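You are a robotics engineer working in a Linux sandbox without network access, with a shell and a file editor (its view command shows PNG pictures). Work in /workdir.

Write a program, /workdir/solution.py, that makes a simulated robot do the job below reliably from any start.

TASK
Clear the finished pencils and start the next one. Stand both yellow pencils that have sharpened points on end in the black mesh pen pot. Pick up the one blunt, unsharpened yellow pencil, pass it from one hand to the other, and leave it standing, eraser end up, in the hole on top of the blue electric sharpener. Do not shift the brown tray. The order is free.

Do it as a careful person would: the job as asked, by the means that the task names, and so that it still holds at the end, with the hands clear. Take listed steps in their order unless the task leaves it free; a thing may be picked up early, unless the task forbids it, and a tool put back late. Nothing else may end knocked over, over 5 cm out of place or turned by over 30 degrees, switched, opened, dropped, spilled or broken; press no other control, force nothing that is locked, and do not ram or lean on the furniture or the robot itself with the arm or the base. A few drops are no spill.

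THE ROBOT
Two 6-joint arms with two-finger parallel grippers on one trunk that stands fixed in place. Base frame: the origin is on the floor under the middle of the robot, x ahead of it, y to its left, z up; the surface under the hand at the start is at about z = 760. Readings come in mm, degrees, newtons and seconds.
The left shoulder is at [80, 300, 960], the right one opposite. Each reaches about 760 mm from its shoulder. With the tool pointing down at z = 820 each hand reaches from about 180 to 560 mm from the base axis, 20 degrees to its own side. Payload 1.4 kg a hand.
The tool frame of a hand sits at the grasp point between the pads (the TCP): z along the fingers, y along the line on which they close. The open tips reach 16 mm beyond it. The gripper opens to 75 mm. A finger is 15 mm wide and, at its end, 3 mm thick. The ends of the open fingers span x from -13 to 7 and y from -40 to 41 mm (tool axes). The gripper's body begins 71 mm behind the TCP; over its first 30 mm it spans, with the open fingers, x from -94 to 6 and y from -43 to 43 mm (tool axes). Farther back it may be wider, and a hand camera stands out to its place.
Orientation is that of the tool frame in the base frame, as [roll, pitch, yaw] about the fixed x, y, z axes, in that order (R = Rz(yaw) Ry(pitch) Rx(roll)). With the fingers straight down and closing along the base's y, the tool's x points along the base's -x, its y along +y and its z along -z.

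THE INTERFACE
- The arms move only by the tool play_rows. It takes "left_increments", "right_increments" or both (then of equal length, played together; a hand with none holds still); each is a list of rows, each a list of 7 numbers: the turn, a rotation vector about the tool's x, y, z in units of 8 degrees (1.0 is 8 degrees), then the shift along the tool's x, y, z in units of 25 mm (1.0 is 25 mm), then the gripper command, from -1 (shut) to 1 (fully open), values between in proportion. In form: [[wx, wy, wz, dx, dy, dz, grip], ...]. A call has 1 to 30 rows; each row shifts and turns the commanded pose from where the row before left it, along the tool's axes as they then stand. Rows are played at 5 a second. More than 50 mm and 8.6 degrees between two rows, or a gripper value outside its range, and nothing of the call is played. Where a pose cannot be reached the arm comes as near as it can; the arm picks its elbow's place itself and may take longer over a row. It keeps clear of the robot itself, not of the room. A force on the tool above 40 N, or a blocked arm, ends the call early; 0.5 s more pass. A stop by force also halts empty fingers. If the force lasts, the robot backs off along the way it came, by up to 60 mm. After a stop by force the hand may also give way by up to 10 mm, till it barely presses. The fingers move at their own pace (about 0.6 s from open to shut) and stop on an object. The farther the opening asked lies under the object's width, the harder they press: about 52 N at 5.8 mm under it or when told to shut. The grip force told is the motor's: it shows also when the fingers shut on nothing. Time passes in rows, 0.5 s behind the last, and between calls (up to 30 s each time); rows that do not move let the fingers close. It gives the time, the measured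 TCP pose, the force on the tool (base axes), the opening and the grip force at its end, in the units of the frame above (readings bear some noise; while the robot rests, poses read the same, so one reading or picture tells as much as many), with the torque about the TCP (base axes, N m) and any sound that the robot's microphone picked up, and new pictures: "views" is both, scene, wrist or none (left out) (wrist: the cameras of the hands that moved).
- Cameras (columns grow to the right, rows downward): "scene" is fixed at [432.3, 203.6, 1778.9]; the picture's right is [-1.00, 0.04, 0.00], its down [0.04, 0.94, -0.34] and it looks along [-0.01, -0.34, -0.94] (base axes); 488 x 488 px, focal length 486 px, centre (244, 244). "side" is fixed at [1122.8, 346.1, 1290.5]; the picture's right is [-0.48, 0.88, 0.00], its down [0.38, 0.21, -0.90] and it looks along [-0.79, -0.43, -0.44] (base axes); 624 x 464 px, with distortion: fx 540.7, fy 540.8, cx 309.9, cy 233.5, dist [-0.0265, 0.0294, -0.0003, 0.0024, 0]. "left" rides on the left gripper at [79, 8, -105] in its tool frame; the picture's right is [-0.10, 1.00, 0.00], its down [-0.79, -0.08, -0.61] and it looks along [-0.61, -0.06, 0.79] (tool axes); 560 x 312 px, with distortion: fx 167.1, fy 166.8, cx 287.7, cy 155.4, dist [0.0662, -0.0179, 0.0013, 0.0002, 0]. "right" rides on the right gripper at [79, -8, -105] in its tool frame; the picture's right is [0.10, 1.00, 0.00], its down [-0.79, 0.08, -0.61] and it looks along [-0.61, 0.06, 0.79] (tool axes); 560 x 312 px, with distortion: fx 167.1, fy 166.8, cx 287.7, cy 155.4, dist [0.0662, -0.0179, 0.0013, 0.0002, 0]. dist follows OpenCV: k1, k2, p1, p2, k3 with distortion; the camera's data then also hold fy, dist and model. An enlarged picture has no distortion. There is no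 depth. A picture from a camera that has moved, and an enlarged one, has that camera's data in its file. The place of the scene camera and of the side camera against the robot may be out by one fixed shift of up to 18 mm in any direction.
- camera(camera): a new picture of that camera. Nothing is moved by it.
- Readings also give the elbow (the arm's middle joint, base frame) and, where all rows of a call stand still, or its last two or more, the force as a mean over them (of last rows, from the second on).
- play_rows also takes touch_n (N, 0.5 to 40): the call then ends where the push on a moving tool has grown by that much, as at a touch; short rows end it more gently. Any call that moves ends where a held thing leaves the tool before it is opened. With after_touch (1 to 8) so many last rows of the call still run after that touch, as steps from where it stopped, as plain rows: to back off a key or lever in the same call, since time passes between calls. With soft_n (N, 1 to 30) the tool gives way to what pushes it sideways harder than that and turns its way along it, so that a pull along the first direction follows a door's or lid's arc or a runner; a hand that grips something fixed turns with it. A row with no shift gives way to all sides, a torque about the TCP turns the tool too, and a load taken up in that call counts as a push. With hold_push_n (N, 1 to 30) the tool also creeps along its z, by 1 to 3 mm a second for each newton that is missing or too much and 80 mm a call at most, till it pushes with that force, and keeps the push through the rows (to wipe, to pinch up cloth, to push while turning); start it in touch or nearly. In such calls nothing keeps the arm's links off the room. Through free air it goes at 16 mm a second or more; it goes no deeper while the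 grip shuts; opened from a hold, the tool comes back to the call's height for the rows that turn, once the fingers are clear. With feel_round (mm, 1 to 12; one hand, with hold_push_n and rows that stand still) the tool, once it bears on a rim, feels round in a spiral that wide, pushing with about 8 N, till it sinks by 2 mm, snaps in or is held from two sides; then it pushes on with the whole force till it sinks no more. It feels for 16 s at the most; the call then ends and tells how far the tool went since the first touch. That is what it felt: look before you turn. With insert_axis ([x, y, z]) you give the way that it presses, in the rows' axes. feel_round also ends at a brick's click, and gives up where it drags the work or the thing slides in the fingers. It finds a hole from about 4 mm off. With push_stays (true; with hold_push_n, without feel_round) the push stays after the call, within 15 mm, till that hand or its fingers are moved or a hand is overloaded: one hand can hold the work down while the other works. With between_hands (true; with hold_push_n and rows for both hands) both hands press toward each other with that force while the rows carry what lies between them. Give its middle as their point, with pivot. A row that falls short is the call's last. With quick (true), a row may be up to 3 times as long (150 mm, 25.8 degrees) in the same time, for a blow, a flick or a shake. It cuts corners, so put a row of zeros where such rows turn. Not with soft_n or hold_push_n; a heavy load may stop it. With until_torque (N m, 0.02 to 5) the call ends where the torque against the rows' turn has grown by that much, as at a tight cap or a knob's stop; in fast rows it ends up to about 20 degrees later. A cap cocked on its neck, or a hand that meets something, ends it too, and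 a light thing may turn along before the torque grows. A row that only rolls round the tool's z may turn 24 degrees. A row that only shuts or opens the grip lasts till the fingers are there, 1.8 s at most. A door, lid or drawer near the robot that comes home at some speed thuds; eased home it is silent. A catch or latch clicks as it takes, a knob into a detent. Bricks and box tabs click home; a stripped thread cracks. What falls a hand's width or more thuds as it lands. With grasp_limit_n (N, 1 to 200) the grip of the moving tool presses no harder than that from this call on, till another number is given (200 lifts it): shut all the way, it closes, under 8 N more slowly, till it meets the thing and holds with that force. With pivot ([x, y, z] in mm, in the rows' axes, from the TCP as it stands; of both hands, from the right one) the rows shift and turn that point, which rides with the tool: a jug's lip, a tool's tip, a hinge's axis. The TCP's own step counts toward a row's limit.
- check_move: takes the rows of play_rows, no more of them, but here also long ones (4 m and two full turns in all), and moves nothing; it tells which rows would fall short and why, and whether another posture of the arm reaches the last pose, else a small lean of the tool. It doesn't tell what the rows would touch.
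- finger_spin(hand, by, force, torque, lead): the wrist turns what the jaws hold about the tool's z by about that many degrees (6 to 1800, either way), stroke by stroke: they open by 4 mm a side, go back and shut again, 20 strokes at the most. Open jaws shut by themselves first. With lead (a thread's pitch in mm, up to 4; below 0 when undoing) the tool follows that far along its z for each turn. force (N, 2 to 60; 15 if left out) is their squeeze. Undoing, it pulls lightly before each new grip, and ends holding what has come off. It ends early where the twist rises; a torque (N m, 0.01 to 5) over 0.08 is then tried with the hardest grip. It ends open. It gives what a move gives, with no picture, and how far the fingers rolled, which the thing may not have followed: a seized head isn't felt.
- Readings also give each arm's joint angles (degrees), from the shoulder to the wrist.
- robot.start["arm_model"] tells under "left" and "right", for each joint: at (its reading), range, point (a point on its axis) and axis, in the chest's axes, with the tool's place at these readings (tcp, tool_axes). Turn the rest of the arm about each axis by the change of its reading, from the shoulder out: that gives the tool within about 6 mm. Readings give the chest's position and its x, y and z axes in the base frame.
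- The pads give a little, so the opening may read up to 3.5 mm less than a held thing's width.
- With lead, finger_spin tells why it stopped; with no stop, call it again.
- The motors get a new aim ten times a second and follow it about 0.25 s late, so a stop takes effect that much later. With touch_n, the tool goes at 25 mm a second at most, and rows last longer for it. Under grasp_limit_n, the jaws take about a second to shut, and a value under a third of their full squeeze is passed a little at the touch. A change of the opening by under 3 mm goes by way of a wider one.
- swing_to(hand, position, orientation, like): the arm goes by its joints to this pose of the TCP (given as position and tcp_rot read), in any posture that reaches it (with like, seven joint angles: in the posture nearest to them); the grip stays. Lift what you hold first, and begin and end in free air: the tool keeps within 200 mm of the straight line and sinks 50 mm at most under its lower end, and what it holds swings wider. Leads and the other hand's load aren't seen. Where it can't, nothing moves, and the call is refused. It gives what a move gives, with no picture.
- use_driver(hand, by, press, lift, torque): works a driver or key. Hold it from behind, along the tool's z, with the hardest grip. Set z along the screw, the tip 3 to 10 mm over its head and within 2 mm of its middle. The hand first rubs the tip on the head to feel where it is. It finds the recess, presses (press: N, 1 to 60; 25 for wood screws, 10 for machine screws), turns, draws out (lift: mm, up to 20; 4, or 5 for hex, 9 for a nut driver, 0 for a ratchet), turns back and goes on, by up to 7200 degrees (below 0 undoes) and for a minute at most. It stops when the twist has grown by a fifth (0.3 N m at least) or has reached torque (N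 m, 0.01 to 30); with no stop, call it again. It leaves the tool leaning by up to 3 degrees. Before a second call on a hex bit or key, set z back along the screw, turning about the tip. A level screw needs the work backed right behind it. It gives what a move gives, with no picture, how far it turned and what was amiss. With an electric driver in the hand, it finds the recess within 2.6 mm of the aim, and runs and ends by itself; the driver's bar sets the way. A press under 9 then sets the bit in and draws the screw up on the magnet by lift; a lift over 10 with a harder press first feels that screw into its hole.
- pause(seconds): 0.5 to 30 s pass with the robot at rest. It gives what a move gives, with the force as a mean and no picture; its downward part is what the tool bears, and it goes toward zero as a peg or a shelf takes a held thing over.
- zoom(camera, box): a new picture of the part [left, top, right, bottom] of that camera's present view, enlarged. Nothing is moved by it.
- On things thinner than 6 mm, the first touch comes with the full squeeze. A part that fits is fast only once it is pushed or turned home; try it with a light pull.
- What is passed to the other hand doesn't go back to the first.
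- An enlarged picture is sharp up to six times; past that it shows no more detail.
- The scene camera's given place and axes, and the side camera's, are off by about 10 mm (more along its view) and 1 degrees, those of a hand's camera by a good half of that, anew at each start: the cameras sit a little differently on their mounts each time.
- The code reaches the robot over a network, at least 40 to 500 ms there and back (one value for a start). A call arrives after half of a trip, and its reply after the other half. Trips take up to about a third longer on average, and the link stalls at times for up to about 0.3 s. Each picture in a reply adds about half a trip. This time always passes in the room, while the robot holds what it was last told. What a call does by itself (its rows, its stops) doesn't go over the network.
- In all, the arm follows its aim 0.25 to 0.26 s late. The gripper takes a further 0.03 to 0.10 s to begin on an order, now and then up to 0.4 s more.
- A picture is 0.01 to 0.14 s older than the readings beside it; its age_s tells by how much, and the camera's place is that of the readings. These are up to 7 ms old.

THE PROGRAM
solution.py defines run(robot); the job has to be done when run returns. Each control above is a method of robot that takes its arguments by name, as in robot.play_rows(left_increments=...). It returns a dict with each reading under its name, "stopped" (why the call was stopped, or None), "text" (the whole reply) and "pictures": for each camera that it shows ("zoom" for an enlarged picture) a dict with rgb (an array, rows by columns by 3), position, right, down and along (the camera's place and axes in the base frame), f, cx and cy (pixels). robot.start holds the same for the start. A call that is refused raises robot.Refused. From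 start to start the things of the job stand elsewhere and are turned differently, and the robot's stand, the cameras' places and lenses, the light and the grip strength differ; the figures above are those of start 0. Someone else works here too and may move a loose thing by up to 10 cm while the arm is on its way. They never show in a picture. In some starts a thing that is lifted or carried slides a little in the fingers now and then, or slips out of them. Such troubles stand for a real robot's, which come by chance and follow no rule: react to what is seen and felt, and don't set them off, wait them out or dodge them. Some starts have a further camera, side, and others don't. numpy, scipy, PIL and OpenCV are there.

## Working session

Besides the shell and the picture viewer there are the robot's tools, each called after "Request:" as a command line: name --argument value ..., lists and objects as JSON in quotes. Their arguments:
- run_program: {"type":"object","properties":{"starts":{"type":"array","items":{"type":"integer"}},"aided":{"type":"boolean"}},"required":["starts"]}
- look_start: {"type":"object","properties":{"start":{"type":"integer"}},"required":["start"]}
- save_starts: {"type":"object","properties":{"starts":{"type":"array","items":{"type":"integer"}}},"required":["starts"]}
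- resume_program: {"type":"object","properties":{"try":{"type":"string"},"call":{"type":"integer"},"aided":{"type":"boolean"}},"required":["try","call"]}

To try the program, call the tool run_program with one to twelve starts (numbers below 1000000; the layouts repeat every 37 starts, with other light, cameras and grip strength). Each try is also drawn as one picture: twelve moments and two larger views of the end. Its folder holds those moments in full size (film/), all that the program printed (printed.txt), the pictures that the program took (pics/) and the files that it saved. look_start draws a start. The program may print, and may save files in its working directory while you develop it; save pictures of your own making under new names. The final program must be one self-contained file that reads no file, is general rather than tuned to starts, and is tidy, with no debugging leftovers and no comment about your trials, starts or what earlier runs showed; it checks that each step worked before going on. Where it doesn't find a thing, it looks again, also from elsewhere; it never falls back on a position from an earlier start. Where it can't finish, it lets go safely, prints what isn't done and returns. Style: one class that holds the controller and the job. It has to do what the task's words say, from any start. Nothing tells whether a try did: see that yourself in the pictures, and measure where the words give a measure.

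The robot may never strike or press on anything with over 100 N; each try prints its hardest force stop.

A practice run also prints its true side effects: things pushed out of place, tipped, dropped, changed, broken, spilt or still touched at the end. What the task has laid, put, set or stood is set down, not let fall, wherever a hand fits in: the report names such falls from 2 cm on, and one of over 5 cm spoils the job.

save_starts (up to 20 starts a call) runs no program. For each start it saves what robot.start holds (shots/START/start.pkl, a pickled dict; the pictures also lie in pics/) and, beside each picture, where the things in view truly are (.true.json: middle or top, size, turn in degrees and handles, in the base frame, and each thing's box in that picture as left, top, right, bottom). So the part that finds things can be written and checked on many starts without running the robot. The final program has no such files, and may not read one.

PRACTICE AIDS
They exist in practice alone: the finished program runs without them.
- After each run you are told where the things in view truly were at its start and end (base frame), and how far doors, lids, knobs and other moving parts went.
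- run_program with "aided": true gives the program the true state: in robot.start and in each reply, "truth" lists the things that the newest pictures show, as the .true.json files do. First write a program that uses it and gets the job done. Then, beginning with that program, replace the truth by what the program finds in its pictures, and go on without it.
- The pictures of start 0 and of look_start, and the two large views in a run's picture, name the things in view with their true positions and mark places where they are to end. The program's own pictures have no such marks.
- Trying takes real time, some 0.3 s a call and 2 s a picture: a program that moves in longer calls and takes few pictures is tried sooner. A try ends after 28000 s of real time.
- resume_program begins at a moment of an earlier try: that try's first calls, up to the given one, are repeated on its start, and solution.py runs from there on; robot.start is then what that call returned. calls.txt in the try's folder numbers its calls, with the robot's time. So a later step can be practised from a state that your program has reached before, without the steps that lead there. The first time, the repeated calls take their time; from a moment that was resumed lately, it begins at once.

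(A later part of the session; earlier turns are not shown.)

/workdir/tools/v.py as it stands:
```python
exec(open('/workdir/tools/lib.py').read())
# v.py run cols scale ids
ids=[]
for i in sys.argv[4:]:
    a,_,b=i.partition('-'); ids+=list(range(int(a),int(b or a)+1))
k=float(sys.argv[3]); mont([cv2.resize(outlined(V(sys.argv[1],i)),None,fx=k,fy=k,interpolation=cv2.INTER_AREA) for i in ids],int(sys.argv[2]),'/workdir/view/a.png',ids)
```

```bash
cd /workdir; cat src/04_finding.py
```

```text
# --------------------------------------------------------- finding pencils
# A pencil shows as its paint: a yellow stripe that stops short of the eraser and of a sharpened point.

def stripe_scores(views, segments):
    """For each segment, the share of its visible length that looks like a pencil's paint."""
    points = points_along(segments, 16)
    hits, weights = np.zeros(len(segments)), np.full(len(segments), 4.0)
    for view in views:
        across = 8 * unit(np.cross(direction(segments)[:, None], points - eye(view)))
        middle, left, right = (sample(view.yellow, pixels(view, points + k * across)) for k in (0, -1, 1))
        seen = visible(view, points)
        hits += (np.clip((middle - np.maximum(left, right)) / 30, 0, 1) * seen).sum(1)
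        weights += seen.sum(1)
    return hits / weights


def yellow_stripes(view):
    """Stripes as long as a pencil's paint, the clearest first, as segments at half the tray's height."""
    grid = desk_grid(TRAY_HEIGHT / 2)
    image = np.where(visible(view, grid), sample(view.yellow, pixels(view, grid)), -100).astype(np.float32)
    middle, half = grid.mean((0, 1)), norm(np.ptp(grid, axis=(0, 1))) / 2
    u, v = np.meshgrid(*[np.arange(-half, half, CELL)] * 2, indexing="ij")
    found = []
    for angle in range(0, 180, 3):
        points = middle + u[..., None] * heading(angle) + v[..., None] * heading(angle + 90)
        turned = cv2.blur(sample(image, (points - grid[0, 0])[..., 1::-1] / CELL, -100), (1, 3))
        ridge = turned - np.maximum(np.roll(turned, 4, 1), np.roll(turned, -4, 1))
        score = cv2.blur(np.clip(ridge / 30, 0, 1) * np.clip(turned / 30, 0, 1), (1, int(150 / CELL)))
        peaks = (score > 0.45) & (score == cv2.dilate(score, np.ones((31, 7))))
        found += [(s, p + np.outer([-75, 75], heading(angle))) for s, p in zip(score[peaks], points[peaks])]
    stripes = []
    for _, ends in sorted(found, key=lambda item: -item[0]):
        if all((distance_to_segment(points_along(ends, 10), other) < 12).mean() < 0.4 for other in stripes):
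            stripes.append(ends)
    return stripes


def between_edges(view, points, across):
    """How far the middle between the paint's two edges lies from each point, and whether both edges are crisp.

    Unlike the paint's brightest line, this middle doesn't depend on which facets are lit.
    """
    t = np.arange(-45, 46) / 5
    colour = sample(view.rgb, pixels(view, points[:, None] + t[:, None] * across)).astype(float)
    rise = ndimage.gaussian_filter(colour @ [1, 1, -2] / (colour.sum(2) + 30), (1.5, 2.0), order=(0, 1))
    middles, halves = np.arange(20, len(t) - 20)[:, None], np.arange(16, 21)
    edges = np.sqrt(np.clip(rise[:, middles - halves], 0, None) * np.clip(-rise[:, middles + halves], 0, None)).max(2)
    return t[20 + edges.argmax(1)], edges.max(1) > 0.045


def trace_paint(view, ends, reach):
    """Follows the paint within `reach` of a segment.

    Returns a point at each end of the stretch seen, at the segment's distance,
    and for each whether the paint really stops there; or None.
    """
    middle, along = ends.mean(0), direction(ends)
    s, t = np.arange(-135.0, 136.0), np.arange(-reach - 12, reach + 12.1, 0.5)
    across = np.cross(along, unit(middle - eye(view)))
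    if norm(across) < 0.35:
        return None
    across = unit(across)
    grid = middle + s[:, None, None] * along + t[:, None] * across
    yellow = cv2.blur(sample(view.yellow, pixels(view, grid)), (7, 1))
    ridge = np.clip(yellow - np.maximum(np.roll(yellow, 15, 1), np.roll(yellow, -15, 1)), 0, None) * visible(view, grid) * (yellow > 3)
    first, last = combinations(*[np.arange(-reach, reach + 0.1)] * 2)
    lines = (first + last)[:, None] / 2 + (last - first)[:, None] * s / 150
    columns = np.clip(np.rint(2 * (lines - t[0])), 8, len(t) - 9).astype(int)
    rows = np.arange(len(s))
    column = columns[(np.minimum(ridge[rows, columns], 60) @ np.clip((110 - np.abs(s)) / 35, 0, 1)).argmax()]
    window = column[:, None] + np.arange(-8, 9)
    strength = ridge[rows[:, None], window].max(1)
    runs, _ = ndimage.label(ndimage.binary_closing(strength > max(12, 0.3 * np.sort(strength)[-30]), np.ones(9)))
    sizes = np.bincount(runs)
    stretch = np.isin(runs, 1 + np.flatnonzero(sizes[1:] >= 18)) & (strength > 12)
    if stretch.sum() < 30:
        return None
    weights = np.clip(ridge[rows[:, None], window] - 0.3 * strength[:, None], 1e-6, None)
    centres, usable = (weights * t[window]).sum(1) / weights.sum(1), stretch
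    offsets, crisp = between_edges(view, grid[rows, column], across)
    if (crisp & stretch).sum() > max(30, 0.5 * stretch.sum()):
        centres, usable = t[column] + offsets, crisp & stretch
    trust = usable * 1.0
    for _ in range(4):
        line = np.polyval(np.polyfit(s, centres, 1, w=trust), s)
        trust = usable / (1 + ((centres - line) / 0.7) ** 2)
    spine = middle + s[:, None] * along + line[:, None] * across
    colour = np.mean([sample(view.rgb, pixels(view, spine + k * across)) for k in (-1.5, 0, 1.5)], 0)
    yellow, saturation = colour @ YELLOW, colour @ [0, 1, -2] / (colour @ [0, 1, 1] + 20)
    seen = visible(view, spine)
    tips, stops = [], []
    for way, end in ((-1, rows[stretch][0]), (1, rows[stretch][-1])):
        near = np.clip(end + way * np.arange(-34, 13), 0, len(s) - 1)
        pale = saturation[near] < np.median(saturation[near[:20]]) - 0.3
        level = np.where(pale, np.minimum(yellow[near], 0), yellow[near])
        paint, beyond = np.percentile(level[:20], 60), np.median(level[-8:])
        edge = max(np.flatnonzero(level > (paint + max(beyond, 0.15 * paint)) / 2), default=0)
        tips.append(spine[near[edge]] + 0.5 * way * along)
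        stops.append(bool(seen[near[max(edge - 5, 0):edge + 6]].all() and paint - beyond > 15 and 10 < edge < 42))
    return np.array(tips), stops


def fit_paint(views, ends, spread, reach, stretch=30.0, axes=np.eye(3)):
    """The paint's ends that best suit the views, and whether each was seen.

    They are held to the guess `ends` by `spread` (mm along the axes), and to its length by `stretch`.
    """
    guess = ends
    for reach in (reach, 4.0):
        traces = [(view, *trace) for view in views if (trace := trace_paint(view, ends, reach))]

        def misses(state):
            trial = state.reshape(2, 3)
            along, found = direction(trial), [[(length(trial) - length(guess)) / stretch]]
            for view, tips, stops in traces:
                plane = unit(np.cross(along, trial[0] - eye(view)))
                sights = unit(tips - eye(view))
                blur = np.hypot(0.7, 0.5 * norm(tips - eye(view)) / view.K[0, 0])
                found += [(tips - eye(view)) @ plane / blur, ((trial - eye(view)) * np.cross(plane, sights)).sum(1) * stops / (2 * blur)]
            return np.concatenate([np.arcsinh(np.concatenate(found)), ((trial - guess) @ axes / spread).ravel()])

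        ends = least_squares(misses, ends.ravel()).x.reshape(2, 3)
    return ends, np.any([[False, False]] + [stops for _, _, stops in traces], 0)


def paint_of(ends, blunt):
    return ends + np.array([[BARE_END], [0 if blunt else -BARE_END]]) * direction(ends)[..., None, :]


def pencil_of(paint, blunt):
    """The ends of the pencil that has this paint."""
    last = paint[1] if blunt else paint.mean(0) + PENCIL_LENGTH / 2 * direction(paint)
    return last + np.outer([-PENCIL_LENGTH, 0], direction(paint))


def goes_on(views, paint):
    """How much the stretch beyond the paint's last end stands out from both its sides, as an eraser does."""
    points, found = paint[1] + np.outer(np.arange(4, 18), direction(paint)), [0.0]
    for view in views:
        across = 7 * unit(np.cross(direction(paint), points - eye(view)))
        middle, left, right = (sample(view.rgb, pixels(view, points + k * across)).astype(float) for k in (0, -1, 1))
        found += list((np.minimum(norm(middle - left), norm(middle - right)) / (norm(middle) + 60))[visible(view, points)])
    return np.mean(found)


def lying_pencil(view, stripe, others):
    """The pencil that is a stripe in one view, at the heights that other views show; or None."""
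    trace = trace_paint(view, stripe, 6.0)
    if trace is None:
        return None
    first, last = combinations(*[np.arange(0, 170, 4)] * 2)
    segments = at_height(view, trace[0], DESK + np.c_[first, last])
    scores = stripe_scores(others, segments) - 0.001 * np.abs(first - last)
    paint, seen = fit_paint([view, *others], segments[scores.argmax()], 30.0, 6.0)
    blunt = length(paint) > PENCIL_LENGTH - 1.5 * BARE_END
    if goes_on([view], paint) > goes_on([view], paint[::-1]):
        paint = paint[::-1]
    ends = pencil_of(paint, blunt)
    if scores.max() < 0.45 or not seen.all() or abs(length(paint) - length(paint_of(ends, blunt))) > 7:
        return None
    if ends[:, 2].max() < DESK + PENCIL_RADIUS + 3:
        ends[:, 2] = DESK + PENCIL_RADIUS
    return SimpleNamespace(ends=ends, blunt=blunt)


def follow_pencil(views, ends, blunt, spread, reach, axes=np.eye(3)):
    """A known pencil's ends, set right by new views; None if they don't show it there."""
    paint, seen = fit_paint(views, paint_of(ends, blunt), np.array(spread), reach, 1.0, axes)
    return pencil_of(paint, blunt) if seen.any() and stripe_scores(views, paint[None])[0] > 0.4 else None


def held_pencil(views, tool, ends, blunt):
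    """The ends of a pencil that may have slid and swung between the pads; or None."""
    slide, sink, swing = combinations(np.arange(-40, 41, 10), (-8, -4, 0, 4, 8), np.arange(-100, 101, 2))
    pad, across = apply(tool, PAD), tool[:3, 1]
    moved = ends - pad + (np.outer(slide, direction(ends)) + np.outer(sink, np.cross(direction(ends), across)))[:, None]
    moved = pad + moved @ turn(across, -swing)
    scores = stripe_scores(views, paint_of(moved, blunt)) - 0.002 * np.abs(swing) - 0.002 * np.abs(slide)
    return follow_pencil(views, moved[scores.argmax()], blunt, (15, 2.5, 15), 8.0, tool[:3, :3])


def potted_pencils(view, rim):
    """The pencils that stand on the pot's floor and lean on its rim, foot last. Two may touch all along."""
    x, y, way = combinations(np.arange(-36, 37, 4), np.arange(-36, 37, 4), np.arange(0, 360, 2))
    inside = np.hypot(x, y) < POT_RADIUS - 3
    feet = rim + np.c_[x, y, 0 * x + POT_FLOOR - POT_HEIGHT][inside]
    down = unit(feet - rim - (POT_RADIUS - 5) * heading(way[inside]))
    ends = np.stack([feet - PENCIL_LENGTH * down, feet], 1)
    points = points_along(paint_of(ends, False), 16)
    across = np.cross(down[:, None], unit(points - eye(view)))
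    paint = np.clip(5 * view.yellow / (view.grey + 20) - 1.2, 0, 1)
    inner, outer = (np.minimum(*(sample(paint, pixels(view, points + k * unit(across)), 0) for k in (-half, half))) for half in (1.8, 5.6))
    scores, found = ((inner - outer - 0.5) * norm(across)).mean(1), []
    while len(found) < 2 and scores.max() > 0.05:
        found.append(ends[scores.argmax()])
        apart = distance_to_segment(pixels(view, points), pixels(view, found[-1])) * depths(view, rim) / view.K[0, 0]
        scores[np.median(apart, 1) < 6] = 0
    return found


def seated_pencil(views, hole):
    """The ends of the blunt pencil if it stands on the floor of the hole, eraser up; or None."""
    ends = hole + np.outer([PENCIL_LENGTH - HOLE_DEPTH, -HOLE_DEPTH], Z)
    showing, seen = fit_paint(views, np.array([paint_of(ends, True)[0], hole]), np.array([8, 8, 30]), 8.0)
    upright = stripe_scores(views, showing[None])[0] > 0.5 and norm(showing[1, :2] - hole[:2]) < 6
    return ends if upright and seen[0] and norm(showing[0] - paint_of(ends, True)[0]) < 12 else None


# ---------------------------------------------- finding pot and sharpener
# The pot's rim and the sharpener's top panel are dark, level, rounded rectangles in brighter surroundings:
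# centre (3), heading, half lengths of the straight sides (2) and corner radius.

POT_SPREAD = np.array([10, 10, 10, 1e-3, 1e-3, 1e-3, 5])
PANEL_SPREAD = np.array([10, 10, 10, 10, 5, 5, 5])
KEEP_SIZE = np.array([1, 1, 0.01, 1, 0.01, 0.01, 0.01])
SHIFT_ONLY = np.array([10, 10, 3, 0.5, 0.02, 0.02, 0.02])


def outline(shape, count=72):
    """Points all round a rounded rectangle, and their outward normals."""
    spokes = heading(np.arange(count) * 360 / count) * 0.7 * (norm(shape[4:6]) + 2 * shape[6])
    core = np.clip(spokes, -np.r_[shape[4:6], 0], np.r_[shape[4:6], 0])
    normals, R = unit(spokes - core), turn(Z, shape[3])
    return shape[:3] + (core + shape[6] * normals) @ R.T, normals @ R.T


def brightening(view, inner, outer):
    """How much brighter a picture is at the outer points than at the inner ones, from -1 to 1."""
    a, b = (sample(view.grey, pixels(view, p)) for p in (inner, outer))
    return (b - a) / (a + b + 20) * visible(view, inner) * visible(view, outer)


def fit_outline(views, shape, spread, reach=6.0):
    """The shape that best follows dark-to-bright edges, and the share of its visible outline that does."""
    guess, share = shape, 0.0
    for reach in (reach, 3.0, 2.0):
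        points, normals = outline(shape)
        offsets = np.arange(-reach, reach + 0.01, 0.2)
        probes = points[:, None] + offsets[:, None] * normals[:, None]
        edges, seen = [], 10
        for view in views:
            step = normals[:, None] * max(0.7, norm(shape[:3] - eye(view)) / view.K[0, 0])
            rise = sample(view.grey, pixels(view, probes + step)) - sample(view.grey, pixels(view, probes - step))
            best = rise.argmax(1)
            edge, clear = probes[np.arange(len(best)), best], visible(view, probes).all(1)
            good = clear & (best > 0) & (best < len(offsets) - 1) & (brightening(view, edge - step[:, 0], edge + step[:, 0]) > 0.12)
            edges.append((view, edge[good], good))
            seen += clear.sum()

        def misses(state):
            points, normals = outline(state)
            found = []
            for view, edge, good in edges:
                plane = unit(np.cross(np.cross(Z, normals[good]), edge - eye(view)))
                found.append(((points[good] - edge) * plane).sum(1) / np.hypot(0.5, norm(state[:3] - eye(view)) / view.K[0, 0]))
            return np.concatenate([np.arcsinh(np.concatenate(found)), (state - guess) / spread])

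        fit = least_squares(misses, shape)
        shape, share = fit.x, (np.abs(fit.fun[:-7]) < 1.2).sum() / seen
    return shape, share


def pot_guess(view):
    """The rim over the dark disc that best shows the pot's silhouette."""
    feet = desk_grid(0)[::2, ::2].reshape(-1, 3)
    feet = feet[sample(view.grey, pixels(view, feet), 255) < 0.6 * np.percentile(view.grey, 85)]
    if not len(feet):
        return None
    rim = feet + POT_HEIGHT * Z
    edges = [brightening(view, ring_points(c, POT_RADIUS - 4, 24), ring_points(c, POT_RADIUS + 4, 24)) for c in (feet, rim)]
    filled = brightening(view, ring_points(feet, POT_RADIUS / 2, 24), ring_points(feet, POT_RADIUS + 4, 24))
    score = np.minimum(np.max(edges, 0), 0.3).mean(1) + 0.5 * np.minimum(filled, 0.3).mean(1)
    return np.r_[rim[score.argmax()], 0, 0, 0, POT_RADIUS]


def desk_colour(view):
    """The colour of the bare desk."""
    middle = desk_grid(0)[90:240:4, 220:380:4].reshape(-1, 3)
    colours = sample(view.rgb, pixels(view, middle)).astype(float)
    return np.median(colours[colours.sum(1) >= np.median(colours.sum(1))], 0)


def sharpener_guess(view):
    """The top panel, as the dark, bluish patch that has the clearest bright frame."""
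    grid = desk_grid(SHARPENER_HEIGHT)
    r, g, b = np.moveaxis(sample(view.rgb, pixels(view, grid)) / desk_colour(view), 2, 0)
    blue = cv2.blur(np.clip(b - np.maximum(r, g), 0, 0.12) * (g < 0.7) * visible(view, grid), (int(56 / CELL),) * 2)
    peaks = (blue == cv2.dilate(blue, np.ones((31, 31)))) & (blue > 0)
    dx, dy = combinations(*[np.arange(-18, 19, 3)] * 2)
    centres = (grid[peaks][np.argsort(-blue[peaks])[:5], None] + np.c_[dx, dy, 0 * dx]).reshape(-1, 1, 3)
    if not len(centres):
        return None
    scores = []
    for angle in range(0, 180, 6):
        points, normals = outline(np.r_[0, 0, 0, angle, PANEL], 36)
        scores.append(np.minimum(brightening(view, centres + points - 2.5 * normals, centres + points + 2.5 * normals), 0.3).mean(1))
    angle, centre = np.unravel_index(np.argmax(scores), np.shape(scores))
    return np.r_[centres[centre, 0], 6 * angle, PANEL]


def level_error(views):
    """By how much the views have to rise to show the sharpener's top at its height over the desk."""
    guess = sharpener_guess(views[0])
    panel, share = (None, 0) if guess is None else fit_outline(views, guess, PANEL_SPREAD, 5.0)
    return DESK + SHARPENER_HEIGHT - panel[2] if share > 0.5 else 0.0


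# --------------------------------------------------------------- obstacles
# An obstacle is a map of the distance to its outline on the desk grid, and the height of its top.

def region(mask, height):
    outside, within = (cv2.distanceTransform(m.astype(np.uint8), cv2.DIST_L2, 5) for m in (~mask, mask))
    return np.minimum(outside, 500) * CELL - within * CELL - np.where(mask, -CELL, CELL) / 2, DESK + height


def disc(centre, radius, top):
    return norm(desk_grid(0)[..., :2] - centre[:2]) - radius, top


def large_parts(mask, size):
    """The connected parts of a mask whose extent reaches `size` (mm)."""
    _, labels, stats, _ = cv2.connectedComponentsWithStats(mask.astype(np.uint8))
    return mask & (stats[:, 2:4].max(1) * CELL >= size)[labels]


def rectangle(middle, angle, size):
    """The cells of the desk grid that a turned rectangle covers."""
    return (np.abs((desk_grid(0) - middle) @ turn(Z, angle)[:, :2]) < np.asarray(size) / 2).all(2)


def best_rectangle(image, size, angles, border):
    """The middle and angle of the rectangle that has most of an image inside, and least in a border round it."""
    offsets, matches = CELL * (np.moveaxis(np.indices((181, 181)), 0, 2) - 90), []
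    for angle in angles:
        outside = (np.abs(offsets @ turn(Z, angle)[:2, :2]) - np.asarray(size) / 2).max(2)
        match = cv2.filter2D(np.float32(image), -1, np.float32(2 * (outside < 0) - (outside < border)))
        matches.append((match.max(), match.argmax(), angle))
    _, cell, angle = max(matches)
    return desk_grid(0).reshape(-1, 3)[cell], angle


def fixed_obstacles(view, pencils):
    """Whatever is neither bare desk nor a pencil, the brown tray's walls, and the dark punch in the tray."""
    def colours(height):
        r, g, b = np.moveaxis(sample(view.rgb, pixels(view, desk_grid(height))) / desk_colour(view), 2, 0) + 0.04
        covered = np.any([r < 0] + [distance_to_segment(desk_grid(height), at_height(view, ends, DESK + height)) < 9 for ends in pencils], 0)
        return r, g, covered, (b < 0.62 * r) & (g > 0.48 * r) & (g < 0.9 * r) & ~covered

    r, g, covered, brown_below = colours(0.8 * CLUTTER_HEIGHT)
    thin = g < 0.7 * cv2.morphologyEx(g, cv2.MORPH_CLOSE, np.ones((5, 5)))
    clutter = large_parts(((g < 0.5) | (g < 0.7 * r) | thin) & ~covered, 30) | ~visible(view, desk_grid(0))
    r, g, covered, brown = colours(TRAY_HEIGHT)
    middle, angle = best_rectangle(brown & brown_below, TRAY_SIZE, np.arange(0, 180, 1.5), 12)
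    tray, inner = (rectangle(middle, angle, TRAY_SIZE + more) for more in (2, -12))
    punch = rectangle(*best_rectangle(np.where(inner, ~brown & ~brown_below & ~covered, -1), PUNCH_SIZE, [angle], 0), PUNCH_SIZE)
    return [region(clutter | tray, CLUTTER_HEIGHT), region(tray & ~inner, TRAY_HEIGHT), region(punch, PUNCH_HEIGHT)]
```

```bash
cd /workdir; cat src/01_geometry.py src/02_pictures.py; cat dev/debug.py; cat tools/odd.py; cat tools/lib.py; ls runs
```

```text
"""Stand the sharpened pencils in the pen pot and the blunt one in the sharpener.

The robot first calibrates its arms and cameras from a tour of hand pictures,
so that all that follows works in one true frame (mm, degrees). Then it looks
at the desk, moves one pencil, and looks again, until nothing is left to do.
Poses are 4 x 4 matrices; a pencil is the pair of its ends, eraser first.
"""
from itertools import product
from types import SimpleNamespace

import cv2
import numpy as np
from scipy import ndimage
from scipy.optimize import least_squares
from scipy.sparse.csgraph import dijkstra
from scipy.spatial import cKDTree
from scipy.spatial.transform import Rotation

# The robot. Joints: azimuth, shoulder, elbow, wrist pitch, wrist yaw, roll.
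SIDE = {"left": 1, "right": -1}
OTHER = {"left": "right", "right": "left"}
UPPER_ARM, FOREARM, WRIST_LINK, SHOULDER_OUT = 264.0, 252.24, 74.0, 20.0
WRIST_IN_TOOL = np.array([-44.0, 0.0, -166.3])
JOINT_LOW = np.array([-100.0, -80.0, 10.0, -68.0, -80.0, -111.0])
JOINT_HIGH = np.array([100.0, 110.0, 152.0, 96.0, 80.0, 111.0])
FRICTION = np.array([0.19, 0.55, 0.5, 0.32, 0.26, 0.34])
FULL_OPENING, OPENING = 75.0, 20.0
TRUNK_FRONT = 160.0
FINGER_TIP = 16.0
PAD = np.array([-3.0, 0.0, 8.0])

# Postures of the right arm: clear of the work, and a tour high over the desk that turns every joint.
PARK = (-40, -5, 75, 70, 0, 0)
TOUR = [(-11, -29, 121, 51, -8, -100), (23, -12, 122, 24, 28, -93), (56, 20, 85, 80, 50, -89), (25, 43, 40, 87, 36, -95),
        (27, 36, 55, 54, -5, -97), (16, 45, 29, 87, -12, -84), (37, 42, 26, 82, 8, -54), (65, -2, 107, 81, 48, -11),
        (14, 35, 45, 79, 12, 89), (39, 42, 38, 74, 6, 78), (-1, -3, 111, 31, -10, 98), (22, -33, 116, 54, -21, 97),
        (-18, 19, 85, 83, -46, 71), (-24, 41, 46, 87, -53, 92), (9, 51, 32, 76, -53, 89), (3, 36, 60, 87, -54, 62)]

# An arm's errors, six of each kind, with their usual values and spreads.
OFFSET, MOUNT, BASE, SAG, PLAY = (slice(6 * k, 6 * k + 6) for k in range(5))
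USUAL_ERRORS = np.array([[0, 0.55, -0.3, 0.9, 0, 0.5], [0, 0, 0, 0, 0, 0], [0.3, -1.2, 0, 5, -1, -2],
                         [0, 0.045, 0.13, 0.22, 0.33, 0], [0.12, 0, 0, 0.07, 0.15, 0]]).ravel()
ERROR_SPREAD = np.array([[0.45, 0.45, 0.9, 2.2, 2.2, 2.2], [0.35, 0.35, 0.35, 4.5, 4.5, 4.5], [0.3, 0.35, 1e-3, 5.5, 3.5, 3.5],
                         [1e-3, 0.015, 0.08, 0.12, 0.2, 1e-3], [0.03, 1e-3, 1e-3, 0.05, 0.06, 1e-3]]).ravel()

# The desk and the things on it; heights are over the desk.
WORK_AREA = ((200.0, 960.0), (-560.0, 560.0))
CELL = 2.0
DESK = 760.0
PENCIL_LENGTH, PENCIL_RADIUS, BARE_END = 190.0, 3.7, 21.0
POT_RADIUS, POT_HEIGHT, POT_FLOOR = 41.6, 95.0, 4.0
SHARPENER_RADIUS, SHARPENER_HEIGHT, HOLE_DEPTH = 60.0, 161.0, 48.0
PANEL = (29.6, 23.6, 11.2)
CLUTTER_HEIGHT, TRAY_HEIGHT, PUNCH_HEIGHT = 26.0, 58.0, 102.0
TRAY_SIZE, PUNCH_SIZE = np.array([279.0, 150.0]), np.array([115.0, 105.0])

X, Y, Z = np.eye(3)


# ---------------------------------------------------------------- geometry

def norm(v):
    return np.linalg.norm(v, axis=-1)


def unit(v):
    return v / np.maximum(norm(v), 1e-12)[..., None]


def turn(axis, degrees):
    v = np.asarray(axis, float) * np.asarray(degrees, float)[..., None]
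    return Rotation.from_rotvec(v.reshape(-1, 3), degrees=True).as_matrix().reshape(*v.shape, 3)


def turn_vector(R):
    return Rotation.from_matrix(R).as_rotvec(degrees=True)


def pose(R, p):
    T = np.zeros(np.broadcast_shapes(np.shape(R)[:-2], np.shape(p)[:-1]) + (4, 4))
    T[..., :3, :3], T[..., :3, 3], T[..., 3, 3] = R, p, 1
    return T


def spin(axis, degrees):
    return pose(turn(axis, degrees), np.zeros(3))


def small_pose(v):
    return pose(turn(v[:3], 1.0), v[3:6])


def frame(x, y, origin):
    """The pose with this x axis, and its y axis as near to `y` as can be."""
    x = unit(x)
    z = unit(np.cross(x, y))
    return pose(np.stack(np.broadcast_arrays(x, np.cross(z, x), z), -1), origin)


def inverse(T):
    return np.linalg.inv(T)


def apply(T, points):
    points = np.asarray(points, float)
    if points.ndim == 1:
        return T[..., :3, :3] @ points + T[..., :3, 3]
    return points @ np.swapaxes(T[..., :3, :3], -1, -2) + T[..., None, :3, 3]


def shifted(T, shift):
    return pose(T[..., :3, :3], T[..., :3, 3] + shift)


def heading(degrees):
    a = np.radians(degrees)
    return np.stack([np.cos(a), np.sin(a), np.zeros_like(a)], -1)


def azimuth(v):
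    return np.degrees(np.arctan2(v[..., 1], v[..., 0]))


def angle_between(a, b):
    return np.degrees(np.arccos(np.clip((unit(a) * unit(b)).sum(-1), -1, 1)))


def combinations(*values):
    """One array for each list of values; together they run through all combinations."""
    return [a.ravel().astype(float) for a in np.meshgrid(*values, indexing="ij")]


def direction(ends):
    return unit(ends[..., 1, :] - ends[..., 0, :])


def length(ends):
    return norm(ends[1] - ends[0])


def points_along(ends, count):
    return np.linspace(ends[..., 0, :], ends[..., 1, :], count, axis=-2)


def distance_to_segment(points, ends):
    along = np.clip((points - ends[0]) @ direction(ends), 0, length(ends))
    return norm(points - ends[0] - along[..., None] * direction(ends))


def straight_path(A, B, step, angle=5.0):
    """Poses from A (left out) to B, at most `step` mm and `angle` degrees apart."""
    w, d = turn_vector(A[:3, :3].T @ B[:3, :3]), B[:3, 3] - A[:3, 3]
    share = np.linspace(0, 1, int(max(norm(d) / step, norm(w) / angle)) + 2)[1:]
    return pose(A[:3, :3] @ turn(w, share), A[:3, 3] + d * share[:, None])


# -------------------------------------------------------------- kinematics

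def make_arm(hand, errors):
    """An arm's model: its errors, its base's true pose, and its usual joint errors."""
    base = pose(np.eye(3), [60.0, 300.0 * SIDE[hand], 960.0]) @ small_pose(errors[BASE])
    return SimpleNamespace(hand=hand, errors=errors, base=base, offsets=errors[OFFSET] + errors[SAG] * [0, 8, 5, 0.8, 0, 0])


NOMINAL = {hand: make_arm(hand, np.zeros(30)) for hand in SIDE}


def mirrored(hand, q):
    """Joint angles of the right arm, carried over to this one."""
    return np.array(q, float) * (1 if hand == "right" else np.array([-1, 1, 1, 1, -1, -1]))


def arm_chain(arm, q):
    """The tool's pose, and a point and the axis of every joint."""
    R = arm.base[:3, :3] @ turn(Z, q[..., 0])
    up, across = R[..., 2], R[..., 1]
    points = [arm.base[:3, 3] + out * R[..., 0] for out in (0, SHOULDER_OUT)]
    for joint, length in ((1, UPPER_ARM), (2, FOREARM), (3, WRIST_LINK)):
        R = R @ turn(Y, q[..., joint])
        points.append(points[-1] + length * R[..., 2])
    yaw_axis = R[..., 0]
    R = R @ turn(X, q[..., 4]) @ turn(Z, q[..., 5])
    axes = [up, across, across, across, yaw_axis, R[..., 2]]
    return pose(R, points[-1] - R @ WRIST_IN_TOOL), np.stack(points + points[-1:], -2), np.stack(axes, -2)


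def forward(arm, q):
    return arm_chain(arm, q)[0]


def joints_for(arm, T):
    """Elbow-up joint angles for a tool pose; a straight elbow where it is too far."""
    T = inverse(arm.base) @ T
    wrist = apply(T, WRIST_IN_TOOL)
    M = turn(Z, -azimuth(wrist)) @ T[..., :3, :3]
    pitch = np.arctan2(M[..., 0, 2], M[..., 2, 2])
    pitch = pitch + 2 * np.pi * (pitch < -0.5)
    out = norm(wrist[..., :2]) - SHOULDER_OUT - WRIST_LINK * np.sin(pitch)
    up = wrist[..., 2] - WRIST_LINK * np.cos(pitch)
    bend = np.arccos(np.clip((out**2 + up**2 - UPPER_ARM**2 - FOREARM**2) / (2 * UPPER_ARM * FOREARM), -1, 1))
    lean = np.arctan2(out, up) - np.arctan2(FOREARM * np.sin(bend), UPPER_ARM + FOREARM * np.cos(bend))
    yaw, roll = np.arcsin(np.clip(-M[..., 1, 2], -1, 1)), np.arctan2(M[..., 1, 0], M[..., 1, 1])
    return np.degrees(np.stack([np.radians(azimuth(wrist)), lean, bend, pitch - lean - bend, yaw, roll], -1))


def joint_room(arm, T):
    """Degrees left to the nearest joint limit at a pose, where a straight elbow counts half; below zero out of reach."""
    q = joints_for(arm, T) - arm.offsets
    return np.minimum((q - JOINT_LOW) * [1, 1, 0.5, 1, 1, 1], JOINT_HIGH - q).min(-1)


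def joint_loads(arm, q, slack):
    """Rough holding torques (N m), which bend the joints, and the side of its play that each joint rests on."""
    _, points, axes = arm_chain(arm, q)
    centres = np.array([(points[1] + points[2]) / 2, (points[2] + points[3]) / 2, points[4], points[4] + 60 * axes[5]])
    weights = np.array([1.2, 0.9, 0.4, 1.1]) * 9.81e-3
    torques = np.zeros(6)
    for j in range(1, 5):
        lever = weights[j - 1:] @ (centres[j - 1:] - points[j])
        torques[j] = lever[0] * axes[j, 1] - lever[1] * axes[j, 0]
    return torques, np.r_[slack, np.tanh(torques[1:] / 0.1)]


def joint_errors(arm, q, slack):
    """True joint angles less the read ones."""
    torques, sides = joint_loads(arm, q, slack)
    return arm.errors[OFFSET] + arm.errors[SAG] * torques + arm.errors[PLAY] * sides


def joint_path(arm, start, goal):
    """Joint angles from start (left out) to goal, in steps that fit a row."""
    n = int(np.abs(goal - start).max() / 5) + 1
    while True:
        path = np.linspace(start, goal, n + 1)
        poses = forward(arm, path)
        steps = inverse(poses[:-1]) @ poses[1:]
        excess = max(norm(steps[:, :3, 3]).max() / 34, norm(turn_vector(steps[:, :3, :3])).max() / 5.5)
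        if excess <= 1:
            return path[1:]
        n = int(n * excess) + 1


# ------------------------------------------------------- the robot's shape

def box_points(low, high, step):
    """A grid of points on the surface of a box."""
    points = np.stack(combinations(*(np.linspace(a, b, int((b - a) / step) + 2) for a, b in zip(low, high))), -1)
    return points[((points == low) | (points == high)).any(1)]


def ring_points(centre, radius, count):
    """Points of a level circle."""
    return np.asarray(centre)[..., None, :] + radius * heading(np.arange(count) * 360 / count)


FINGER = np.array([(x, y, z) for z, back, thickness in ((16, -13, 3), (8, -20, 4), (0, -27, 6), (-10, -35, 8), (-28, -50, 15),
                                                        (-40, -67, 22), (-53, -98, 33), (-66, -98, 33))
                   for x in np.linspace(back, 7, int((7 - back) / 12) + 2) for y in (0, thickness)])
PALM = box_points((-94, -43, -100), (6, 43, -66), 20)
MOTOR = ring_points([(-44, 0, z) for z in range(-195, -100, 20)], 31, 8).reshape(-1, 3)
CAMERA_BODY = np.vstack([box_points((68, -24, -138), (108, 24, -98), 15), box_points((-15, -10, -127), (74, 10, -115), 20)])
LINK_RADIUS = 40.0


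def finger_points(opening):
    finger = FINGER + opening / 2 * Y
    return [finger, finger * [1, -1, 1]]


def hand_points(opening):
    return np.vstack([*finger_points(opening), PALM, MOTOR, CAMERA_BODY])


def link_segments(arm, q):
    """The middle lines of upper arm, forearm, wrist link and the wrist's motor."""
    _, points, axes = arm_chain(arm, q)
    motor_end = points[..., 4:5, :] - 70 * axes[..., 4:5, :]
    line = np.concatenate([points[..., 1:5, :], motor_end], -2)
    return np.stack([line[..., :-1, :], line[..., 1:, :]], -2)


# ---------------------------------------------------------------- pictures

FAR = 3000.0
YELLOW = np.float32([-0.5, 1.5, -1.3])


def make_view(camera, picture):
    """A picture with its lens and the camera's pose as the robot gives it."""
    axes = Rotation.from_matrix(np.column_stack([picture["right"], picture["down"], picture["along"]]))
    given = pose(axes.as_matrix(), picture["position"])
    K = np.array([[picture["f"], 0, picture["cx"] - 0.5], [0, picture.get("fy", picture["f"]), picture["cy"] - 0.5], [0, 0, 1]])
    rgb = np.ascontiguousarray(picture["rgb"][..., :3])
    return SimpleNamespace(camera=camera, rgb=rgb, K=K, dist=np.array(picture.get("dist", np.zeros(5)), float), given=given, T=given,
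                           grey=rgb.mean(2, dtype=np.float32), yellow=rgb @ YELLOW)


def pixels(view, points):
    """Where points of the room lie in a picture; far outside it if they are behind the camera."""
    local = apply(inverse(view.T), points)
    flat = np.clip(local[..., :2] / np.maximum(local[..., 2:], 1e-3), -50, 50)
    r2 = np.minimum((flat**2).sum(-1, keepdims=True), 4.0)
    k1, k2, p1, p2, _ = view.dist
    flat = flat * (1 + k1 * r2 + k2 * r2**2 + 2 * (flat @ [p2, p1])[..., None]) + r2 * [p2, p1]
    return flat * view.K[[0, 1], [0, 1]] + view.K[:2, 2]


def camera_rays(view, uv):
    uv = np.asarray(uv, float)
    flat = cv2.undistortPointsIter(uv.reshape(-1, 1, 2), view.K, view.dist, None, None, (cv2.TERM_CRITERIA_COUNT, 20, 0))
    return np.c_[flat[:, 0], np.ones(len(flat))].reshape(*uv.shape[:-1], 3)


def eye(view):
    return view.T[:3, 3]


def rays(view, uv):
    return unit(camera_rays(view, uv)) @ view.T[:3, :3].T


def at_height(view, points, height):
    """Points slid along their lines of sight to another height."""
    sight = points - eye(view)
    return eye(view) + sight * ((height - eye(view)[2]) / np.minimum(sight[..., 2], -1e-3))[..., None]


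def sample(image, uv, outside=None):
    """An image's values at fractional pixels; beyond its border `outside`, or else the border's own."""
    flat = np.asarray(uv, np.float32).reshape(-1, 2)
    table = np.resize(flat, (len(flat) // 1024 + 1, 1024, 2))
    border = cv2.BORDER_REPLICATE if outside is None else cv2.BORDER_CONSTANT
    values = cv2.remap(image, table, None, cv2.INTER_LINEAR, borderMode=border, borderValue=outside or 0)
    return values.reshape(-1, *image.shape[2:])[:len(flat)].reshape(*np.shape(uv)[:-1], *image.shape[2:])


def depths(view, points):
    return (points - eye(view)) @ view.T[:3, 2]


def visible(view, points):
    """Whether points lie in a picture, with no part of the robot in front of them."""
    return sample(view.free, pixels(view, points), -FAR) > np.abs(depths(view, points))


def free_depth(view, postures):
    """How far each pixel sees before it may meet an arm; a posture is an arm with its joint angles and opening."""
    corners, parts = box_points([-0.8 * LINK_RADIUS] * 3, [0.8 * LINK_RADIUS] * 3, 100), []
    for arm, q, opening in postures:
        shape = [apply(forward(arm, q), part) for part in (*finger_points(opening), PALM, MOTOR, CAMERA_BODY)]
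        shape += [(ends[:, None] + corners).reshape(-1, 3) for ends in link_segments(arm, q)]
        parts += [part[depths(view, part) > 20] for part in (shape[:3] if arm.hand == view.camera else shape)]
    free = np.full(view.grey.shape, FAR, np.float32)
    for part in sorted(filter(len, parts), key=lambda part: -depths(view, part).min()):
        depth, hull = depths(view, part), cv2.convexHull(pixels(view, part).astype(np.int32))
        cv2.fillPoly(free, [hull], depth.min() - 10)
        cv2.polylines(free, [hull], True, depth.min() - 10, int(7 * view.K[0, 0] / np.median(depth)) + 1)
    return free


def hiding(view, pencils):
    """A view in which these pencils count as hidden, so that they aren't taken for another."""
    free = view.free.copy()
    for points in (points_along(ends, 20) for ends in pencils):
        if len(points := points[depths(view, points) > 50]):
            width = int(14 * view.K[0, 0] / np.median(depths(view, points))) + 1
            cv2.polylines(free, [pixels(view, points).astype(np.int32)], False, 0, width)
    return SimpleNamespace(**vars(view) | dict(free=free))


def desk_grid(height):
    """Points of a level plane over the work area, laid out as a picture seen from above."""
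    x, y = np.meshgrid(*(np.arange(low, high, CELL) for low, high in WORK_AREA), indexing="ij")
    return np.dstack([x, y, np.full(x.shape, DESK + height)])


def grid_cells(points):
    """The cells of the desk grid under points, as indices."""
    return tuple(np.clip(np.rint((points[..., k] - low) / CELL), 0, (high - low) / CELL - 1).astype(int)
                 for k, (low, high) in enumerate(WORK_AREA))


def meeting_points(origins, directions, owner, count):
    """For each group of rays, the point nearest to them all."""
    across = np.eye(3) - directions[:, :, None] * directions[:, None, :]
    A, b = np.tile(1e-9 * np.eye(3), (count, 1, 1)), np.zeros((count, 3, 1))
    np.add.at(A, owner, across)
    np.add.at(b, owner, across @ origins[:, :, None])
    return np.linalg.solve(A, b)[:, :, 0]




# ================= development only
import pickle, time, functools, traceback, os
np.set_printoptions(suppress=True, linewidth=190, precision=1)
T0 = time.time()
def say(*a): print(*[np.round(x,1) if isinstance(x,(float,np.floating)) else x for x in a], flush=True)
def pdesc(g):
    return f"at{(g[:3,3]-PAD)@g[:3,0]:.1f} ang{np.degrees(np.arctan2(g[2,0],g[0,0])):.1f} y{apply(g,SHAFT)[:,1]} dep{(g[:3,3]-PAD)@g[:3,2]:.1f}"
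class Spy:
    def __init__(s, robot): s.robot=robot; s.start=robot.start; s.Refused=robot.Refused; s.n=0; s.pics=0; s.last=robot.start
    def __getattr__(s, name):
        f=getattr(s.robot,name)
        def g(**k):
            s.n+=1; r=f(**k); s.pics+=len(r.get('pictures') or {}); s.last=r
            if r.get('stopped') or 'sound' in r and r['sound']: say('   !!',s.n,name,r.get('stopped'),r.get('sound'),r['text'][:160].replace('\n',' '))
            return r
        return g
class Dev(PencilJob):
    def stamp(s): return f"[c{s.robot.n} p{s.robot.pics} t{s.now['t']:.0f} r{time.time()-T0:.0f}]"
    def placed(s,camera,picture):
        v=super().placed(camera,picture); v.id=s.robot.pics
        if s.lenses:
            d={k:x for k,x in vars(v).items() if k not in('grey','yellow','rgb','free')}
            d['jpg']=cv2.imencode('.png',v.rgb)[1]; d['free']=cv2.imencode('.png',np.clip(v.free,0,6e4).astype(np.uint16))[1]
            os.makedirs('v',exist_ok=True); pickle.dump(d,open(f'v/{v.id}.pkl','wb'))
        return v
    def snapshot(s):
        d={k:x for k,x in vars(s).items() if k not in('robot','now','tour_views','lenses','obstacles')}
        d['lenses']={c:{k:x for k,x in vars(v).items() if k not in('grey','yellow')} for c,v in s.lenses.items()}
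        d['obstacles']=[(m.astype(np.float16),t) for m,t in s.obstacles]; d['n']=s.robot.n; d['pics']=s.robot.pics
        import zlib; open(f's{s.robot.n}.pkl','wb').write(zlib.compress(pickle.dumps(d),1))
    def restore(s,path):
        import zlib; d=pickle.loads(zlib.decompress(open(path,'rb').read())); s.robot.n=d.pop('n'); s.robot.pics=d.pop('pics')
        for v in d['lenses'].values(): v['grey']=v['rgb'].mean(2,dtype=np.float32); v['yellow']=v['grey']
        d['lenses']={c:SimpleNamespace(**v) for c,v in d['lenses'].items()}; d['obstacles']=[(m.astype(np.float32),t) for m,t in d['obstacles']]
        vars(s).update(d)
    def miss(s,hand,T):
        A=s.tool(hand); return f"miss {A[:3,3]-T[:3,3]} {norm(turn_vector(A[:3,:3]@T[:3,:3].T)):.1f}deg F{np.array(s.now[hand+'_force'])}"
    def try_travel(s,hand,goal):
        r=super().try_travel(hand,goal)
        if not r: say('   no route',hand,s.joints(hand),goal)
        return r
    def play(s,hand,path):
        super().play(hand,path); T=forward(s.arms[hand],path[-1]); A=s.tool(hand)
        e=norm(A[:3,3]-T[:3,3]),norm(turn_vector(A[:3,:3]@T[:3,:3].T)); MISSES.append(e)
        if e[0]>5 or e[1]>1.5: say('   play off',s.robot.n,hand,s.miss(hand,T),path[-1],'elbow min',path[:,2].min(),s.now['text'][:60].replace('\n',' '))
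    def check_pot(s,k):
        super().check_pot(k); say('   potted',s.robot.pics,*[(e-s.pot[:3]).ravel().round().astype(int).tolist() for e in s.potted])
    def check_sharpener(s):
        super().check_sharpener(); say('   seated',s.robot.pics,s.seated is not None)
    def line(s,hand,goal,step=15.):
        super().line(hand,goal,step)
        if step==6 and VERBOSE and goal[2,3]>800: say('   line',hand[0],goal[:3,3],s.miss(hand,goal))
    def glide(s,hand,goal,way,step):
        n=s.robot.n; r=super().glide(hand,goal,way,step)
        if VERBOSE: say('   glide',hand[0],r,s.robot.n-n,s.miss(hand,goal))
        return r
    def set_opening(s,hand,w):
        super().set_opening(hand,w)
        if w==0 and VERBOSE: say('   shut',hand[0],s.now[hand+'_grip_width'],s.now[hand+'_finger_force'])
    def measure_grip(s,views):
        g=s.held.grip; pickle.dump(([v.id for v in views],s.tool(s.held.hand),s.held_ends(),s.held.blunt,[p.ends for p in s.lying]+s.standing()),open(f'v/g{s.robot.n}.pkl','wb')); r=super().measure_grip(views)
        say('   grip',[v.id for v in views],pdesc(g),'->',pdesc(s.held.grip) if r is not None else None); return r
    def confirm(s,shape,*a):
        r=super().confirm(shape,*a); say('   confirm',s.robot.pics,(r-shape)[:3]); return r
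    def choose_pick(s,pencil):
        r=super().choose_pick(pencil)
        if not r: say('   no pick',pencil.ends); return r
        p=r[0]; say('   pick',p.hand,pdesc(p.grip),'roll',turn_vector(p.roll[:3,:3])[0],'merit',p.merit,p.ends[1].round(),'relocate' if r[1] else ''); return r
    def look_round(s):
        super().look_round()
        say('   pot',s.pot[[0,1,2,6]],'shp',s.sharpener[:4],'potted',len(s.potted),'lying',*[('B' if p.blunt else 'S')+str(p.ends.ravel().round().astype(int).tolist()) for p in s.lying])
VERBOSE=True; MISSES=[]
def _wrap(name):
    f=getattr(Dev,name)
    def g(s,*a,**k):
        say(s.stamp(),name)
        if s.lenses and not s.tour_views: s.snapshot()
        return f(s,*a,**k)
    setattr(Dev,name,g)
for _n in ('calibrate','look_round','pick_up','lay_down','put_in_pot','hand_over','put_in_sharpener'): _wrap(_n)
def run(robot):
    import sys
    out=sys.stdout; sys.stdout=open('log.txt','w')
    job=Dev(Spy(robot))
    try: job.run(); say(job.stamp(),'misses',np.percentile(MISSES,[50,90],axis=0).ravel())
    except Exception: traceback.print_exc(file=sys.stdout); raise
    finally:
        sys.stdout.close(); sys.stdout=out
        print(*[l[:150] for l in open('log.txt') if l.startswith(('Trouble','Done','Not done'))],job.stamp(),sep='')
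import sys,glob,re
for d in sorted(sum([glob.glob(f'/workdir/runs/{r}*') for r in sys.argv[1:]],[])):
    L=open(d+'/log.txt').read().split('\n'); print('==',d[-12:],L[-2][:70])
    for i,l in enumerate(L):
        odd=any(k in l for k in ('!!','Trouble','no route','no pick','None','play off','seated False'))
        if m:=re.search(r'at([-\d.]+) ang([-\d.]+) .* -> at([-\d.]+) ang([-\d.]+)',l):
            a,b,c,e=map(float,m.groups()); odd|=abs(a-c)>6 or abs((b-e+180)%360-180)>3
        if 'glide' in l and 'False' in l: odd|=not L[i+1].startswith('   shut')
        if m:=re.search(r'shut . ([\d.]+)',l): odd|=not 5.5<float(m[1])<7.8
        if odd: print(l[:135])
import sys,pickle,glob,time,os,zlib
for f in sorted(glob.glob('/workdir/src/0[1-6]*.py')): exec(compile(open(f).read(),f,'exec'))
sys.path.insert(0,'/workdir/tools')
from mont import mont
np.set_printoptions(suppress=True,linewidth=170,precision=1)
DATA=(2,6,10,11,16,22,23,31)
def revive(d):
    v=SimpleNamespace(**d)
    if 'jpg' in d: v.rgb=cv2.imdecode(v.jpg,-1); v.free=cv2.imdecode(v.free,-1).astype(np.float32)
    if 'clear' in d: v.free=np.where(v.clear>0,FAR,0).astype(np.float32)
    v.grey=v.rgb.mean(2,dtype=np.float32); v.yellow=v.rgb@np.float32([-0.5,1.5,-1.3]); return v
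def rundir(run): return run if os.path.isdir(str(run)) else sorted(glob.glob(f'/workdir/runs/{run}*'))[0]
def load(run):
    log,arms,truth=pickle.load(open(rundir(run)+'/log2.pkl','rb'))[:3]
    return [(t,revive(v)) for t,v in log],arms,truth
def V(run,i): return revive(pickle.load(open(f'{rundir(run)}/v/{i}.pkl','rb')))
def S(run,n): return SimpleNamespace(**pickle.loads(zlib.decompress(open(f'{rundir(run)}/s{n}.pkl','rb').read())))
def true_pencils(tr): return [(t['name'],np.array(t['centre'])+np.outer([-95,95],heading(t['yaw']))) for t in tr if t['name'].endswith('sharpened pencil')]
def poly(im,uv,col=(0,255,0)):
    cv2.polylines(im,[(np.clip(np.asarray(uv),-3e3,3e3)*8).astype(np.int32)],False,col,1,cv2.LINE_AA,3)
def outlined(v):
    im=v.rgb.copy(); im[cv2.morphologyEx(np.uint8(v.free==FAR),cv2.MORPH_GRADIENT,np.ones((2,2)))>0]=(0,255,255); return im
003_start0
004_start0
004_start37
005_start0
006_start10
006_start11
006_start16
006_start2
006_start22
006_start23
006_start31
006_start6
007_start0
008_start0
009_start0
010_start0
011_start0
012_start0
013_start101
013_start102
013_start103
013_start104
014_start105
014_start106
014_start107
014_start108
014_start109
014_start110
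014_start111
014_start112
015_start113
015_start114
015_start115
015_start116
015_start117
015_start118
015_start144
015_start148
```

```bash
cd /workdir; grep -n -B6 -A6 "no longer" runs/015_start118/log.txt | grep -v "play off" | cut -c1-230; python3 tools/v.py 015_start118 2 0.9 70 71 97 98
```

```text
30-[c170 p62 t317 r503] look_round
31-   potted 69 [-74, 24, 67, 32, 20, -91]
32-   pot [803.8 -81.5 856.9  41.3] shp [527.5 189.9 921.   84. ] potted 1 lying B[551, -249, 824, 741, -242, 819] S[579, -96, 764, 434, 27, 764]
33-[c181 p69 t346 r557] pick_up
34-   pick right at135.0 ang0.0 y[0. 0.] dep4.3 roll 0.0 merit 9.2 [579. -96. 764.] 
36:Trouble: the pencil is no longer where it was seen.
37-[c185 p71 t359 r579] look_round
40-   potted 77 [-73, 30, 66, 32, 12, -91]
42-   pot [803.8 -81.5 856.9  41.3] shp [527.5 189.8 921.   83.9] potted 1 lying B[551, -249, 824, 741, -242, 819] S[437, 28, 764, 580, -97, 764]
--
57-[c240 p89 t476 r768] look_round
58-   potted 96 [-19, -79, 65, 0, 28, -91] [-52, 61, 65, 32, -8, -91]
59-   pot [803.8 -81.5 856.9  41.3] shp [527.5 189.8 921.   84.1] potted 2 lying B[551, -249, 824, 741, -242, 819]
60-[c255 p96 t524 r839] pick_up
61-   pick right at95.0 ang148.0 y[-0.  0.] dep3.1 roll -14.0 merit 5.2 [ 741. -242.  819.] 
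63:Trouble: the pencil is no longer where it was seen.
64-[c258 p98 t530 r849] look_round
66-   potted 104 [-19, -80, 58, 0, 36, -91] [-52, 61, 65, 32, -8, -91]
67-   pot [803.7 -81.5 856.9  41.3] shp [527.5 189.8 921.   83.9] potted 2 lying B[553, -248, 824, 743, -241, 820]
68-[c279 p108 t594 r934] pick_up
69-   pick right at145.0 ang156.0 y[-0.  0.] dep2.4 roll -14.0 merit 6.2 [ 743. -241.  820.] 
```

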